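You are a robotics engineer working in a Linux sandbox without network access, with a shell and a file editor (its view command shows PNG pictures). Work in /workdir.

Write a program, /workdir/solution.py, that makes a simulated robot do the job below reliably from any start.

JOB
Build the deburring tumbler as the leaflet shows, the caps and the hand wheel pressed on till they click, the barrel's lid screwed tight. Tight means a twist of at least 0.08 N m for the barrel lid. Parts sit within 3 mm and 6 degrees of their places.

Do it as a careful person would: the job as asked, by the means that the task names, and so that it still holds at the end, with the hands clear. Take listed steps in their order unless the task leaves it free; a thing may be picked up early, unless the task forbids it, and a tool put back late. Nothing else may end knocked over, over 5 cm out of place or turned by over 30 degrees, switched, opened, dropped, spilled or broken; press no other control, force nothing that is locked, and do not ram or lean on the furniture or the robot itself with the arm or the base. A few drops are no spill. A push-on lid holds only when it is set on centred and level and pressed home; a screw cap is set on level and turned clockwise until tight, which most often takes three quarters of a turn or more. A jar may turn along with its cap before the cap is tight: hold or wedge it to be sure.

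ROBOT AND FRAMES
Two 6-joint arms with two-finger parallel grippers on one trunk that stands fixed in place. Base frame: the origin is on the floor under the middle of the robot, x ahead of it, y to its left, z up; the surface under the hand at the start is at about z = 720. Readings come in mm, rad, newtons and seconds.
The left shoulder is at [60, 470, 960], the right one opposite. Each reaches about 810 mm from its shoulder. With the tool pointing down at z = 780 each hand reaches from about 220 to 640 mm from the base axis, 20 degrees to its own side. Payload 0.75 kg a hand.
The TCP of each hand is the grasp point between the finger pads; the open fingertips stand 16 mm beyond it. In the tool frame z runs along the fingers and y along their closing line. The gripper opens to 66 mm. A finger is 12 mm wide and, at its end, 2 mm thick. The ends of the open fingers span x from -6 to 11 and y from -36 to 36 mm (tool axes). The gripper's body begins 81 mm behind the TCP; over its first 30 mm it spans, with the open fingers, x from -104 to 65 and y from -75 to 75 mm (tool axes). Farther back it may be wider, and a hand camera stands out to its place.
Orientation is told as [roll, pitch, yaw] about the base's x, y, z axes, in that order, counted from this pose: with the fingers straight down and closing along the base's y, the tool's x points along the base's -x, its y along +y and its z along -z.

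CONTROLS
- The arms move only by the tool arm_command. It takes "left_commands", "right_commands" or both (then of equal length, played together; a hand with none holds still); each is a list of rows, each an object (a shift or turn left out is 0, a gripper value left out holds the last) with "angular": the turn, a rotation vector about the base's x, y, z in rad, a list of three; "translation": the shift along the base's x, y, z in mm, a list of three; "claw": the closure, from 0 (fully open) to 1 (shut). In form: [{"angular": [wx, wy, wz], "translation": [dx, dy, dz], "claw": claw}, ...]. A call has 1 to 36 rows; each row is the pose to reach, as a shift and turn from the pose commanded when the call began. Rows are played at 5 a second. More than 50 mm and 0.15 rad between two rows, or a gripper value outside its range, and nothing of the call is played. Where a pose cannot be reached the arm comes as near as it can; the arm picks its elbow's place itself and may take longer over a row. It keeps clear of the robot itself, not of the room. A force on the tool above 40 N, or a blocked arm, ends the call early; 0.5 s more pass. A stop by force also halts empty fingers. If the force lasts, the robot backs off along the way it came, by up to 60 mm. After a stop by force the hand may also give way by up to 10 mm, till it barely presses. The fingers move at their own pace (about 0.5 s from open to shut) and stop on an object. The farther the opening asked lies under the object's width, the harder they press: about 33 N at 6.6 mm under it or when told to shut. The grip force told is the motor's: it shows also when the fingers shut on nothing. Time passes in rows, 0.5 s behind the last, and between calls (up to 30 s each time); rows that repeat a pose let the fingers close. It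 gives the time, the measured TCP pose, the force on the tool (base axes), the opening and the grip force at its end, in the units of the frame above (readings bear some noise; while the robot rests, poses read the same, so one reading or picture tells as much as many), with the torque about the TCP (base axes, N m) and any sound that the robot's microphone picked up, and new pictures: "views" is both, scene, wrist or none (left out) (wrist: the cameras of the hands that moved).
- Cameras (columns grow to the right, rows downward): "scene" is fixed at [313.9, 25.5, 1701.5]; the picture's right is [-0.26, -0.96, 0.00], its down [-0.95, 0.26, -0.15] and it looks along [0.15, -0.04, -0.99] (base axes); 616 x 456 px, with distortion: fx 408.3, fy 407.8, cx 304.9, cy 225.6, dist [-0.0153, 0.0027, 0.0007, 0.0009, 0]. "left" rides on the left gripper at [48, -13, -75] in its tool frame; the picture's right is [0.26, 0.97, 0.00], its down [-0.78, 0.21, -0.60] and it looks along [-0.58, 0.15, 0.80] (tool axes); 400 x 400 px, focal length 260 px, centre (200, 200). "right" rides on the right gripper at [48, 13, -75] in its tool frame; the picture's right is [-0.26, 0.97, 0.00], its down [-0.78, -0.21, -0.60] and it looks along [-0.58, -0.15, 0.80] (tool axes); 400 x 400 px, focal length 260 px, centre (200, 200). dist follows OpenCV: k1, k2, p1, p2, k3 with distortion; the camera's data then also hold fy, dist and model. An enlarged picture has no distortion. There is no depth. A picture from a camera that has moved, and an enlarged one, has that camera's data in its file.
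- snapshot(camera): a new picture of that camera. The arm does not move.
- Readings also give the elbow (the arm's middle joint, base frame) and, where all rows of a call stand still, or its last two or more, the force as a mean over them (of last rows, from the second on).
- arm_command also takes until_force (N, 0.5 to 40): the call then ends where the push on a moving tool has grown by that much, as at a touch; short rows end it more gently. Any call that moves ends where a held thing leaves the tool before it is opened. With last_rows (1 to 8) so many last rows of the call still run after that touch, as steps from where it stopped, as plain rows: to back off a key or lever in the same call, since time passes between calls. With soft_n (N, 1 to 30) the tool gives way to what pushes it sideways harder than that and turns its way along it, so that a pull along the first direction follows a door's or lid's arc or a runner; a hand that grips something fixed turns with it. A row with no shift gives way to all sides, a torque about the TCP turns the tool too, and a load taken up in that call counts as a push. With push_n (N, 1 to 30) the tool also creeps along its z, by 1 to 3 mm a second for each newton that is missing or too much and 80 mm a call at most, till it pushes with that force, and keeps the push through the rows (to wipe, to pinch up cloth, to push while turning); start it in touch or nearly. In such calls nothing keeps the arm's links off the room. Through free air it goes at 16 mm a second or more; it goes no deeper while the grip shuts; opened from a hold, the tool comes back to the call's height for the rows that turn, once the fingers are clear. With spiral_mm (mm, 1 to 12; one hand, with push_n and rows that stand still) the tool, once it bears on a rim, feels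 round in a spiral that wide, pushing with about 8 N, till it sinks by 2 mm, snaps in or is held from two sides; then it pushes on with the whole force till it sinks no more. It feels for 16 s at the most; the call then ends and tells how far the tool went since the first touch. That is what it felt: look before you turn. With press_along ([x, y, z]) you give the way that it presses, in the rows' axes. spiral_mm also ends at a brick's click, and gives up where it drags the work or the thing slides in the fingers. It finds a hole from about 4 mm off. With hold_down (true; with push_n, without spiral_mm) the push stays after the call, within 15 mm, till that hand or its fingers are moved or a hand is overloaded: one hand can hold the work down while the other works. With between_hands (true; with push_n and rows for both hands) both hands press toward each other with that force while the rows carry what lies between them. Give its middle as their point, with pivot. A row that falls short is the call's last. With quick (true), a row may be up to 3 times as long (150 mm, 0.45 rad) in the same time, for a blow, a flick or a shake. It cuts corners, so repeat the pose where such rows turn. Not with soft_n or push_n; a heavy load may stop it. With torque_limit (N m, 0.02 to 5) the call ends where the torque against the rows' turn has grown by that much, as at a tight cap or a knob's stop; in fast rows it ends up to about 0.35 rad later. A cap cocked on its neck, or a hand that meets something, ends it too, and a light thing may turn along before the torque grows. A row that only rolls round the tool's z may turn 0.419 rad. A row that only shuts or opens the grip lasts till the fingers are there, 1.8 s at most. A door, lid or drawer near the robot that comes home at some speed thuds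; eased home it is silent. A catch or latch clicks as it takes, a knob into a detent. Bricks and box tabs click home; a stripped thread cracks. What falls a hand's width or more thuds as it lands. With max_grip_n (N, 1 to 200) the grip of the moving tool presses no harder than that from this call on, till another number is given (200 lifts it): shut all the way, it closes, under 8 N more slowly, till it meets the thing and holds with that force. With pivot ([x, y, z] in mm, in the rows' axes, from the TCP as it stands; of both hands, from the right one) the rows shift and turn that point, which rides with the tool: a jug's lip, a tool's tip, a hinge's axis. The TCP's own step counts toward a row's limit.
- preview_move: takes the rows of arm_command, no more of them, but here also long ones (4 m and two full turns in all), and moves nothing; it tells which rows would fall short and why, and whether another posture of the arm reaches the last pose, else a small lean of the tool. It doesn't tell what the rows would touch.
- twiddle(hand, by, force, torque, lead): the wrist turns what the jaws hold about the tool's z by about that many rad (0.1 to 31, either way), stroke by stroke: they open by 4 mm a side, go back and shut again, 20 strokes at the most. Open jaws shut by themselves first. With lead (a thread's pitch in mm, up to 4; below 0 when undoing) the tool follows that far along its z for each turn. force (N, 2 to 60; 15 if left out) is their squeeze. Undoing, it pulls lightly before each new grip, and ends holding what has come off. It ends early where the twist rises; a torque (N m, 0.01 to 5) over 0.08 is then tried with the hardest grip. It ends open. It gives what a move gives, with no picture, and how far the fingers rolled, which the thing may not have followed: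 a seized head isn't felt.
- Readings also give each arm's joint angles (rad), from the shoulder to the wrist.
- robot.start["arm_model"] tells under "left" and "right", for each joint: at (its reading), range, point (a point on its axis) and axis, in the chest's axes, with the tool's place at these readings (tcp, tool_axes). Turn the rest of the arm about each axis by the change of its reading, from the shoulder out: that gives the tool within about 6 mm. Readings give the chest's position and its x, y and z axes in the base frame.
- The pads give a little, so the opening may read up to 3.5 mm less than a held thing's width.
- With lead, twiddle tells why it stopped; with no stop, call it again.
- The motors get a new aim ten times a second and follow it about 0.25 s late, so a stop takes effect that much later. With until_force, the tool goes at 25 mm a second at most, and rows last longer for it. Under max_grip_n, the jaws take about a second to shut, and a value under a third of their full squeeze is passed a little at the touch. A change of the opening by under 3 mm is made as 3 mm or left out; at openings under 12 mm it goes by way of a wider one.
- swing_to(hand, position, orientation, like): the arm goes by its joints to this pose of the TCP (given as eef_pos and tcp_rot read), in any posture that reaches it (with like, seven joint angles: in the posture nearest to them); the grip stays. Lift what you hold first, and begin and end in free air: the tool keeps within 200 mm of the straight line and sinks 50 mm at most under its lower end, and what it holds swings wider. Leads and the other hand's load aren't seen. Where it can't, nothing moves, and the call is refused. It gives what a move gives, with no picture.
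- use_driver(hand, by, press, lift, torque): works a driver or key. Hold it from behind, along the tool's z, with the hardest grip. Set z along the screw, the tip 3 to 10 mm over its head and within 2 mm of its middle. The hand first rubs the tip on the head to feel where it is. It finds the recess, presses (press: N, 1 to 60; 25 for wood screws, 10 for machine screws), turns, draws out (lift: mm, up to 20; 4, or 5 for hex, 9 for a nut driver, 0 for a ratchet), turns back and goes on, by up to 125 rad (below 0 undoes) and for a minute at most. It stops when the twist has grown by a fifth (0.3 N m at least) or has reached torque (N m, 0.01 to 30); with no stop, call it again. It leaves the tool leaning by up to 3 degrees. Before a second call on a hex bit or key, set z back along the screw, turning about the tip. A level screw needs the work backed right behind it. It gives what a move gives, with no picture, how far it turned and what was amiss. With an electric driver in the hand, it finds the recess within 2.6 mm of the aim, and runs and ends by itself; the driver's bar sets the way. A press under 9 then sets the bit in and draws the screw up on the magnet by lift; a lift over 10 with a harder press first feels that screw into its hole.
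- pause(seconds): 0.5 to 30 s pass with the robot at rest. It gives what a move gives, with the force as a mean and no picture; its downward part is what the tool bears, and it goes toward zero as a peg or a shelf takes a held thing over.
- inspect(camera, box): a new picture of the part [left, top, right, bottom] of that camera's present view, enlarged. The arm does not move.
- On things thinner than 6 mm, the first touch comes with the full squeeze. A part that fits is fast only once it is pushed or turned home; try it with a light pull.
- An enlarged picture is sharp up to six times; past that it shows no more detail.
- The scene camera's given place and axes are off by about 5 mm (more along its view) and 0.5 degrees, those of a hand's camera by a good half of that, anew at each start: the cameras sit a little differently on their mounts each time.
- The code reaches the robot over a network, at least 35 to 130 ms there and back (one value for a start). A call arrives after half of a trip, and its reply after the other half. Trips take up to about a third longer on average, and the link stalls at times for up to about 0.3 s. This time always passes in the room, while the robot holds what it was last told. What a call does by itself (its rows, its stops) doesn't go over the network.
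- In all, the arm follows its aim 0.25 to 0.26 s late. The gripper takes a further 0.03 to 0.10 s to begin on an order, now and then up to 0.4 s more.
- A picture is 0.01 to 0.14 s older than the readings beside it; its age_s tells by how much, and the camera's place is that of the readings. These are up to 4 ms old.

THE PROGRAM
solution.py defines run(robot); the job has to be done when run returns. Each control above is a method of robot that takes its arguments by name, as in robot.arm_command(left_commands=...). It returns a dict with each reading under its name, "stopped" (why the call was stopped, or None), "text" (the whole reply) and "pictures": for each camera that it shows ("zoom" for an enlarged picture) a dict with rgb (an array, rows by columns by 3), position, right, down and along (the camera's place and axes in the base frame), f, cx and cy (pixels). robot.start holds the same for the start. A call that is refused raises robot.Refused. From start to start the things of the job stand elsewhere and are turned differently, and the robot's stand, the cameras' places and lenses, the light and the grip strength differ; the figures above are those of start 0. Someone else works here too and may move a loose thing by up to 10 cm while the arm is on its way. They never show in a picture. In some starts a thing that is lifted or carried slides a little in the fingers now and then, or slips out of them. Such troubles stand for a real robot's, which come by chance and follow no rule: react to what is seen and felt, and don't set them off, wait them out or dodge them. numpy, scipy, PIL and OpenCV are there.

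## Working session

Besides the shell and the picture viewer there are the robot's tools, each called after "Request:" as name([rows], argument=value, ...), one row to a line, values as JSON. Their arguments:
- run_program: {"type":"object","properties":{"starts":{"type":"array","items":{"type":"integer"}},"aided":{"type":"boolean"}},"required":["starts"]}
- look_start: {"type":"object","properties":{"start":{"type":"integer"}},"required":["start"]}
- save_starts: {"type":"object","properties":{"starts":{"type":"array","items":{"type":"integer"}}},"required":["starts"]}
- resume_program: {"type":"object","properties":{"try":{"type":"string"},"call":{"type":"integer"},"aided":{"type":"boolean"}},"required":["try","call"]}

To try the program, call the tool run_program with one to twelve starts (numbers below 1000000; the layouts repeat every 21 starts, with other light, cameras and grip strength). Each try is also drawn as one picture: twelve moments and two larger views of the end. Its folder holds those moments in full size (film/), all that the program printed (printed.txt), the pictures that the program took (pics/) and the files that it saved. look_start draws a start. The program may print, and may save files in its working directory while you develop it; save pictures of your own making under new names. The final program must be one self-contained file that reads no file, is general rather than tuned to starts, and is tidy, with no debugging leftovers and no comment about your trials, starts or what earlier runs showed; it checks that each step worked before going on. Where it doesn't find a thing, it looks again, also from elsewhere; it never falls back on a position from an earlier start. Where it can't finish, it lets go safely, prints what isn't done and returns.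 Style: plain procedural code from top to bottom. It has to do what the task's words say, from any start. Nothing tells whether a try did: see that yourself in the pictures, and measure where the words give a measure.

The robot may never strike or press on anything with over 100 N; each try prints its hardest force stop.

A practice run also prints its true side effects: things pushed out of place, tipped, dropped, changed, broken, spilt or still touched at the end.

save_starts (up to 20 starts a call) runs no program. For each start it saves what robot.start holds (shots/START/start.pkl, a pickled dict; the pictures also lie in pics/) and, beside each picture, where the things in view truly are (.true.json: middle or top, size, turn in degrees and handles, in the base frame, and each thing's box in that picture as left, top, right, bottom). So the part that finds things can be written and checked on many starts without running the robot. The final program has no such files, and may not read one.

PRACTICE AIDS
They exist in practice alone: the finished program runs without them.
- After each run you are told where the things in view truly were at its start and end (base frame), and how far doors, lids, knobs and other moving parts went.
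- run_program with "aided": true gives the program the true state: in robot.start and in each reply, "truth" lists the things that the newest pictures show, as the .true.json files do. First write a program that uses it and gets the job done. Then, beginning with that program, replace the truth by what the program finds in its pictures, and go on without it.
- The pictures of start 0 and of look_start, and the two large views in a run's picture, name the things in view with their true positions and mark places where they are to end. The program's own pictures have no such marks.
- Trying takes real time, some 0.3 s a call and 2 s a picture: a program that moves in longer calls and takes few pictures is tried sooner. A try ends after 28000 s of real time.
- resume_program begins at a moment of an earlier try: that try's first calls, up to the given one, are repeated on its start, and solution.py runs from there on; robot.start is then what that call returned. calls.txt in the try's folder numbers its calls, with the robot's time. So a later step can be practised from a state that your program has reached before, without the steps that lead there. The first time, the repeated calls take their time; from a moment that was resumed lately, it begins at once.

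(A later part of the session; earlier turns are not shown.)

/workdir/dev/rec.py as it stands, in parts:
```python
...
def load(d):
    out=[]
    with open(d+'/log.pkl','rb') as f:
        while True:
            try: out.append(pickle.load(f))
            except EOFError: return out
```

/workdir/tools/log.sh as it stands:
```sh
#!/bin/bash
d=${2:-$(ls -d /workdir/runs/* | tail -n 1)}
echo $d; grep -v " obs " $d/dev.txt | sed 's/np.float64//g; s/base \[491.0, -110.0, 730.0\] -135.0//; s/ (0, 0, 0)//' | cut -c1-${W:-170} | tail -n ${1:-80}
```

```bash
cd /workdir && python3 - <<'EOF'
import sys;sys.path.append('/workdir/dev');import rec,numpy as np
for n,name,kw,q in rec.load('/workdir/runs/035_start9'):
    if 61<=n<=66: print(n,name,len(kw.get('right_commands',[])),q['clock'],q.get('right_eef_pos'),q.get('right_grip_width'),q.get('right_grip_force'),q.get('right_contact_force'),[l for l in q['text'].split('\n') if l.startswith(('heard','stopped'))])
    if n==64: print(np.round([r['translation'] for r in kw['right_commands']]))
EOF
for s in 0 3; do W=200 tools/log.sh 400 runs/035_start$s | grep -v "^\[[0-9]*\] \(barrel\|pan\|drive\|idle\|wheel\|lid\|cap\|block\) \[" | grep -A24 "checkpoint 05" | head -32; done; grep "obs.*drive" runs/035_start0/dev.txt | cut -c1-150 | head -12
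```

```text
61 arm_command 1 64.0 [379.1, -40.5, 749.2] 55.9 32.6 [-3.7, -5.1, 4.9] []
62 arm_command 4 65.4 [377.7, -41.9, 776.0] 55.9 33.2 [0.9, 1.6, -5.8] []
[238] checkpoint 05drive_238
[238] ==== take drive right 25 18 1.8 [ -51.24  114.81   20.92 -124.65   -5.58 -124.65]
[248] hold drive [-2.04  0.12 -1.04  0.11  2.22  0.19]
[251] hold drive [-2.3   0.15 -1.07  0.09  1.96  0.14]
[253] hover [ 4.17 -0.03 24.44]
[254] guide [4, 0, 12] -> [ 4.99  0.04 11.46] [-1.83  0.86  2.1 ]
[255] guide [-2.5, 0, 11] -> [-1.04  0.15  9.24] [10.89 -0.48  1.3 ]
[256] guide [-2, 0, 1] -> [-2.57  0.27  2.3 ] [-8.2   0.04 -1.2 ]
[257] guide [0, 0, -1] [0, 0, -3] -> [-1.33  0.36  2.03] [-10.11   0.55   0.4 ]
[261] in place drive 0.7205630579163713 0.86 [  -1.75  -21.16   48.94 -125.15   -0.43 -129.25]
[261] TROUBLE the drive is not seen at its place
[267] in place pan 0.9461377291818712 0.39 [ 0.4  -1.03 10.14  0.18  0.46  0.2 ]
[267] in place block 2 0.9750959019705338 0.17 [ 72.08 -20.72  10.12  -0.22   0.61  -0.1 ]
[267] in place block 1 0.8833923145810451 0.07 [71.97 20.88  9.98  0.22  0.21  0.05]
[267] in place block 3 0.5925604011709521 0.49 [-73.26 -21.53  10.08  -0.42  -0.37   0.14]
[267] in place block 4 0.9841837919918031 0.11 [-72.12  21.13  10.06  -0.12  -0.39   0.1 ]
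[267] in place drive 0.44200534876532993 1.03 [ -2.49 -21.09  48.94 125.62   0.26 128.87]
[290] survey ['drive'] [('barrel', '[-192.23   40.55    0.01    0.03    0.01  -60.12]'), ('idle', '[-59.02 164.08  21.15   4.22 -89.93   4.2 ]'), ('wheel', '[ 201.23   21.05   -0.02   -0.      0.01 -1
[290] checkpoint 05drive_290
[290] TROUBLE no drive is to be seen
[293] in place pan 0.9083903626424308 0.39 [ 0.37 -1.05 10.18  0.13  0.36  0.17]
[293] in place block 2 0.9755045808133381 0.16 [ 72.03 -20.72  10.12  -0.22   0.63  -0.08]
[293] in place block 1 0.8833199088816059 0.07 [71.93 20.87  9.97  0.22  0.2   0.06]
[293] in place block 3 0.5919634301363669 0.5 [-73.28 -21.55  10.07  -0.42  -0.41   0.13]
[293] in place block 4 0.984182698800702 0.11 [-72.12  21.11  10.05  -0.11  -0.38   0.11]
[315] survey ['drive'] [('barrel', '[-192.21   40.52    0.01    0.03    0.01  -60.12]'), ('idle', '[-59.06 164.    21.31   4.23 -89.93   4.22]'), ('wheel', '[ 201.09   21.07   -0.02   -0.      0.01 -1
[315] checkpoint 05drive_315
[315] TROUBLE no drive is to be seen
[318] in place pan 0.9104932009477262 0.39 [ 0.37 -1.04 10.17  0.13  0.35  0.19]
[318] in place block 2 0.9749602845319761 0.16 [ 72.02 -20.7   10.12  -0.23   0.63  -0.07]
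[318] in place block 1 0.8872670256865063 0.06 [71.89 20.9   9.98  0.21  0.22  0.05]
[318] in place block 3 0.5921589802322037 0.5 [-73.27 -21.55  10.07  -0.4   -0.42   0.13]
[232] checkpoint 05drive_232
[232] ==== take drive right 15 18 1.6 [ -21.47  120.46   17.24 -125.93   -2.93 -125.94]
[243] hold drive [ 0.33 -0.13  0.58  0.04  0.68  0.13]
[246] hold drive [ 0.45 -0.12  0.36  0.05  1.02  0.15]
[247] hover [ 3.82 -0.4  25.46]
[248] guide [4, 0, 12] -> [ 5.96 -0.57 10.75] [0.57 0.   1.7 ]
[249] guide [-2.5, 0, 11] -> [-1.1  -0.12  9.83] [13.29 -0.23  0.7 ]
[250] guide [-2, 0, 1] -> [-0.77 -0.07  1.19] [-12.66   0.73  -3.4 ]
[251] guide [0, 0, -1] [0, 0, -3] -> [-0.11  0.03  0.2 ] [-11.03  -0.19  -0.7 ]
[255] in place drive 0.8599777089049392 0.27 [   0.72  -21.4    47.16 -126.11   -0.62 -128.41]
[255] done drive TRUE drive roller [ 11.3 -21.2  47. ] yaw 135.0 tilt 90 
[255] checkpoint 06idle_255
[255] TROUBLE no grip takes the idle to its place
[261] in place pan 0.9500171355420637 0.44 [ 0.91 -0.84 10.21  0.11  0.41  0.17]
[261] in place block 1 0.9643839654605421 0.06 [ 72.12 -21.11   9.99   0.01   0.08   0.02]
[261] in place block 3 0.9367647720045327 0.08 [71.84 20.9   9.95  0.25  0.05  0.06]
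[261] in place block 2 0.941390353820847 0.18 [-72.31 -21.24   9.94   0.23  -0.23   0.26]
[261] in place block 4 0.9552724884165357 0.12 [-72.21  21.04  10.02  -0.03  -0.32   0.18]
[261] in place drive 0.5464413562635742 0.12 [   0.26  -21.28   47.24 -126.79   -0.28 -127.51]
[269] survey [] [('barrel', '[-158.49   91.41   -0.02    0.05   -0.03  -73.99]'), ('idle', '[-23.79 170.21  17.84   2.17 -89.99   2.17]'), ('wheel', '[ 173.33   25.01   -0.      0.     -0.   -164.41]'
[269] checkpoint 06idle_269
[269] TROUBLE no grip takes the idle to its place
[274] in place pan 0.9473112978433902 0.44 [ 0.91 -0.86 10.18  0.09  0.31  0.11]
[274] in place block 1 0.962721578108659 0.06 [ 72.08 -21.14   9.98   0.     0.06  -0.01]
[274] in place block 3 0.9317034009003483 0.1 [71.79 20.86  9.93  0.26  0.1   0.08]
[15]   obs scene 1780 drive 0.68 [-1.39 -1.64 -0.   -0.    0.    0.01] sd [4.76 4.76 4.13 0.13 0.14 4.02]
[161]   obs left 259 drive None [-0.  0. -0.  0. -0.  0.] sd [1.1  0.57 3.06 0.15 0.12 0.2 ]
[240]   obs right 259 drive 0.66 [ 0.16  1.    0.08  0.01 -0.    0.08] sd [2.39 2.24 3.1  0.26 0.25 3.01]
[245]   obs right 259 drive 0.57 [ 0.46  0.38  0.33 -0.09  0.08  0.04] sd [0.6  0.58 0.71 0.24 0.25 0.24]
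[248]   obs right 259 drive 0.64 [ 0.47  0.76  0.5  -1.56  1.27 -0.23] sd [0.48 0.56 1.63 1.31 1.12 0.46]
[251]   obs right 259 drive 0.63 [ 0.14  0.2   0.1   0.18 -0.18  0.05] sd [0.43 0.37 1.59 1.14 1.12 0.27]
[261]   obs right 259 drive 0.72 [ 0.08  0.25 -1.29 -1.63  1.59 -0.01] sd [1.15 1.13 1.16 1.56 1.56 1.52]
[267]   obs scene 1874 drive 0.44 [ 0.57  0.48  0.02  0.28 -0.26 -0.18] sd [1.13 1.11 1.35 1.89 1.9  1.53]
[269]   obs scene 2440 drive 0.55 [-0.  0.  0.  0. -0.  0.] sd [1.56 1.54 1.28 1.8  1.82 2.02]Traceback (most recent call last):
  File "<stdin>", line 3, in <module>
KeyError: 'clock'
```

View /workdir/runs/035_start9/film.png

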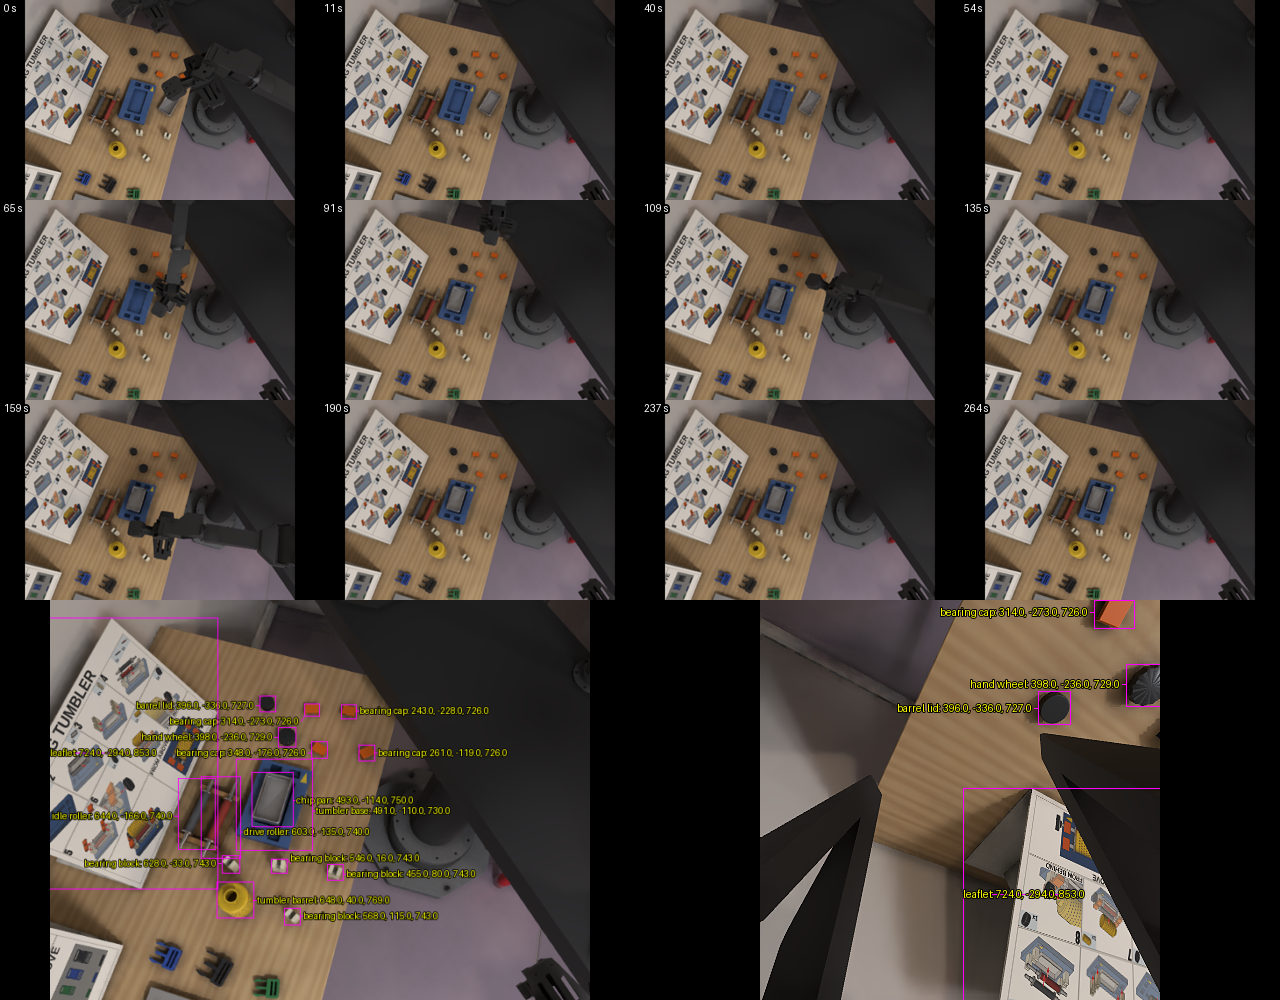

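```bash
cd /workdir && python3 - <<'EOF'
import sys;sys.path.append('/workdir/dev');import rec,numpy as np
for n,name,kw,q in rec.load('/workdir/runs/035_start9'):
    if 61<=n<=66: print(n,name,len(kw.get('right_commands',[])),q.get('clock'),q.get('right_eef_pos'),q.get('right_grip_width'),q.get('right_grip_force'),q.get('right_contact_force'),[l for l in q['text'].split('\n') if l.startswith(('heard','stopped'))])
    if n==64: print(np.round([r['translation'] for r in kw['right_commands']]).tolist())
for n,name,kw,q in rec.load('/workdir/runs/035_start0'):
    if n in(238,261,267): print(n,[t for t in q.get('truth') or [] if t['name'] in('drive roller','bearing block')])
from PIL import Image
a=[Image.open(p) for p in ('runs/035_start0/o0251.jpg','runs/035_start0/o0261.jpg','runs/035_start0/o0267.jpg')]
im=Image.new('RGB',(1600,1712));im.paste(a[0],(0,0));im.paste(a[1],(800,0));im.paste(a[2],(0,800));im.resize((1300,1391)).save('v/t.png')
EOF
```

```text
61 arm_command 1 64.0 [379.1, -40.5, 749.2] 55.9 32.6 [-3.7, -5.1, 4.9] []
62 arm_command 4 65.4 [377.7, -41.9, 776.0] 55.9 33.2 [0.9, 1.6, -5.8] []
63 snapshot 0 None None None None None []
64 arm_command 8 68.2 [494.2, -115.2, 798.2] 0.0 25.6 [4.4, 3.8, -0.6] ['stopped in row 8 (right hand): the held thing left the tool; the commanded pose is now the measured one']
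[[1.0, 1.0, 6.0], [15.0, -2.0, 21.0], [38.0, -16.0, 15.0], [63.0, -31.0, 20.0], [87.0, -48.0, 25.0], [109.0, -67.0, 24.0], [116.0, -78.0, 13.0], [114.0, -80.0, 3.0]]
65 arm_command 0 69.1 [494.2, -115.2, 798.2] 0.0 25.6 [4.4, 3.2, -0.4] []
66 arm_command 2 70.1 [494.1, -115.2, 798.2] 0.0 25.7 [4.2, 3.3, -1.1] []
238 [{'name': 'bearing block', 'centre': [528.0, -44.0, 753.0], 'size': [16.0, 24.0, 46.0], 'yaw': -135.0, 'tilt': 0, 'foot_top_z': [730.0, 776.0]}, {'name': 'bearing block', 'centre': [557.0, -74.0, 753.0], 'size': [16.0, 24.0, 46.0], 'yaw': -135.0, 'tilt': 0, 'foot_top_z': [730.0, 776.0]}, {'name': 'bearing block', 'centre': [426.0, -146.0, 753.0], 'size': [16.0, 24.0, 46.0], 'yaw': -135.0, 'tilt': 0, 'foot_top_z': [730.0, 776.0]}, {'name': 'bearing block', 'centre': [455.0, -175.0, 753.0], 'size': [16.0, 24.0, 46.0], 'yaw': -135.0, 'tilt': 0, 'foot_top_z': [730.0, 776.0]}, {'name': 'drive roller', 'centre': [603.0, -161.0, 740.0], 'size': [25.0, 25.0, 184.0], 'yaw': 140.0, 'tilt': 90, 'foot_top_z': [726.0, 754.0]}]
261 [{'name': 'bearing block', 'centre': [528.0, -43.0, 754.0], 'size': [16.0, 24.0, 46.0], 'yaw': -135.0, 'tilt': 6, 'foot_top_z': [730.0, 777.0]}, {'name': 'bearing block', 'centre': [557.0, -74.0, 753.0], 'size': [16.0, 24.0, 46.0], 'yaw': -135.0, 'tilt': 0, 'foot_top_z': [730.0, 776.0]}, {'name': 'bearing block', 'centre': [426.0, -146.0, 753.0], 'size': [16.0, 24.0, 46.0], 'yaw': -135.0, 'tilt': 1, 'foot_top_z': [730.0, 776.0]}, {'name': 'bearing block', 'centre': [455.0, -175.0, 753.0], 'size': [16.0, 24.0, 46.0], 'yaw': -135.0, 'tilt': 0, 'foot_top_z': [730.0, 776.0]}, {'name': 'drive roller', 'centre': [471.0, -100.0, 768.0], 'size': [25.0, 25.0, 184.0], 'yaw': 132.0, 'tilt': 91, 'foot_top_z': [753.0, 783.0]}]
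267 [{'name': 'bearing block', 'centre': [528.0, -43.0, 754.0], 'size': [16.0, 24.0, 46.0], 'yaw': -135.0, 'tilt': 6, 'foot_top_z': [730.0, 777.0]}, {'name': 'bearing block', 'centre': [557.0, -74.0, 753.0], 'size': [16.0, 24.0, 46.0], 'yaw': -135.0, 'tilt': 0, 'foot_top_z': [730.0, 776.0]}, {'name': 'bearing block', 'centre': [426.0, -146.0, 753.0], 'size': [16.0, 24.0, 46.0], 'yaw': -135.0, 'tilt': 1, 'foot_top_z': [730.0, 776.0]}, {'name': 'bearing block', 'centre': [455.0, -175.0, 753.0], 'size': [16.0, 24.0, 46.0], 'yaw': -135.0, 'tilt': 0, 'foot_top_z': [730.0, 776.0]}, {'name': 'drive roller', 'centre': [471.0, -100.0, 768.0], 'size': [25.0, 25.0, 184.0], 'yaw': 132.0, 'tilt': 91, 'foot_top_z': [753.0, 783.0]}]
```

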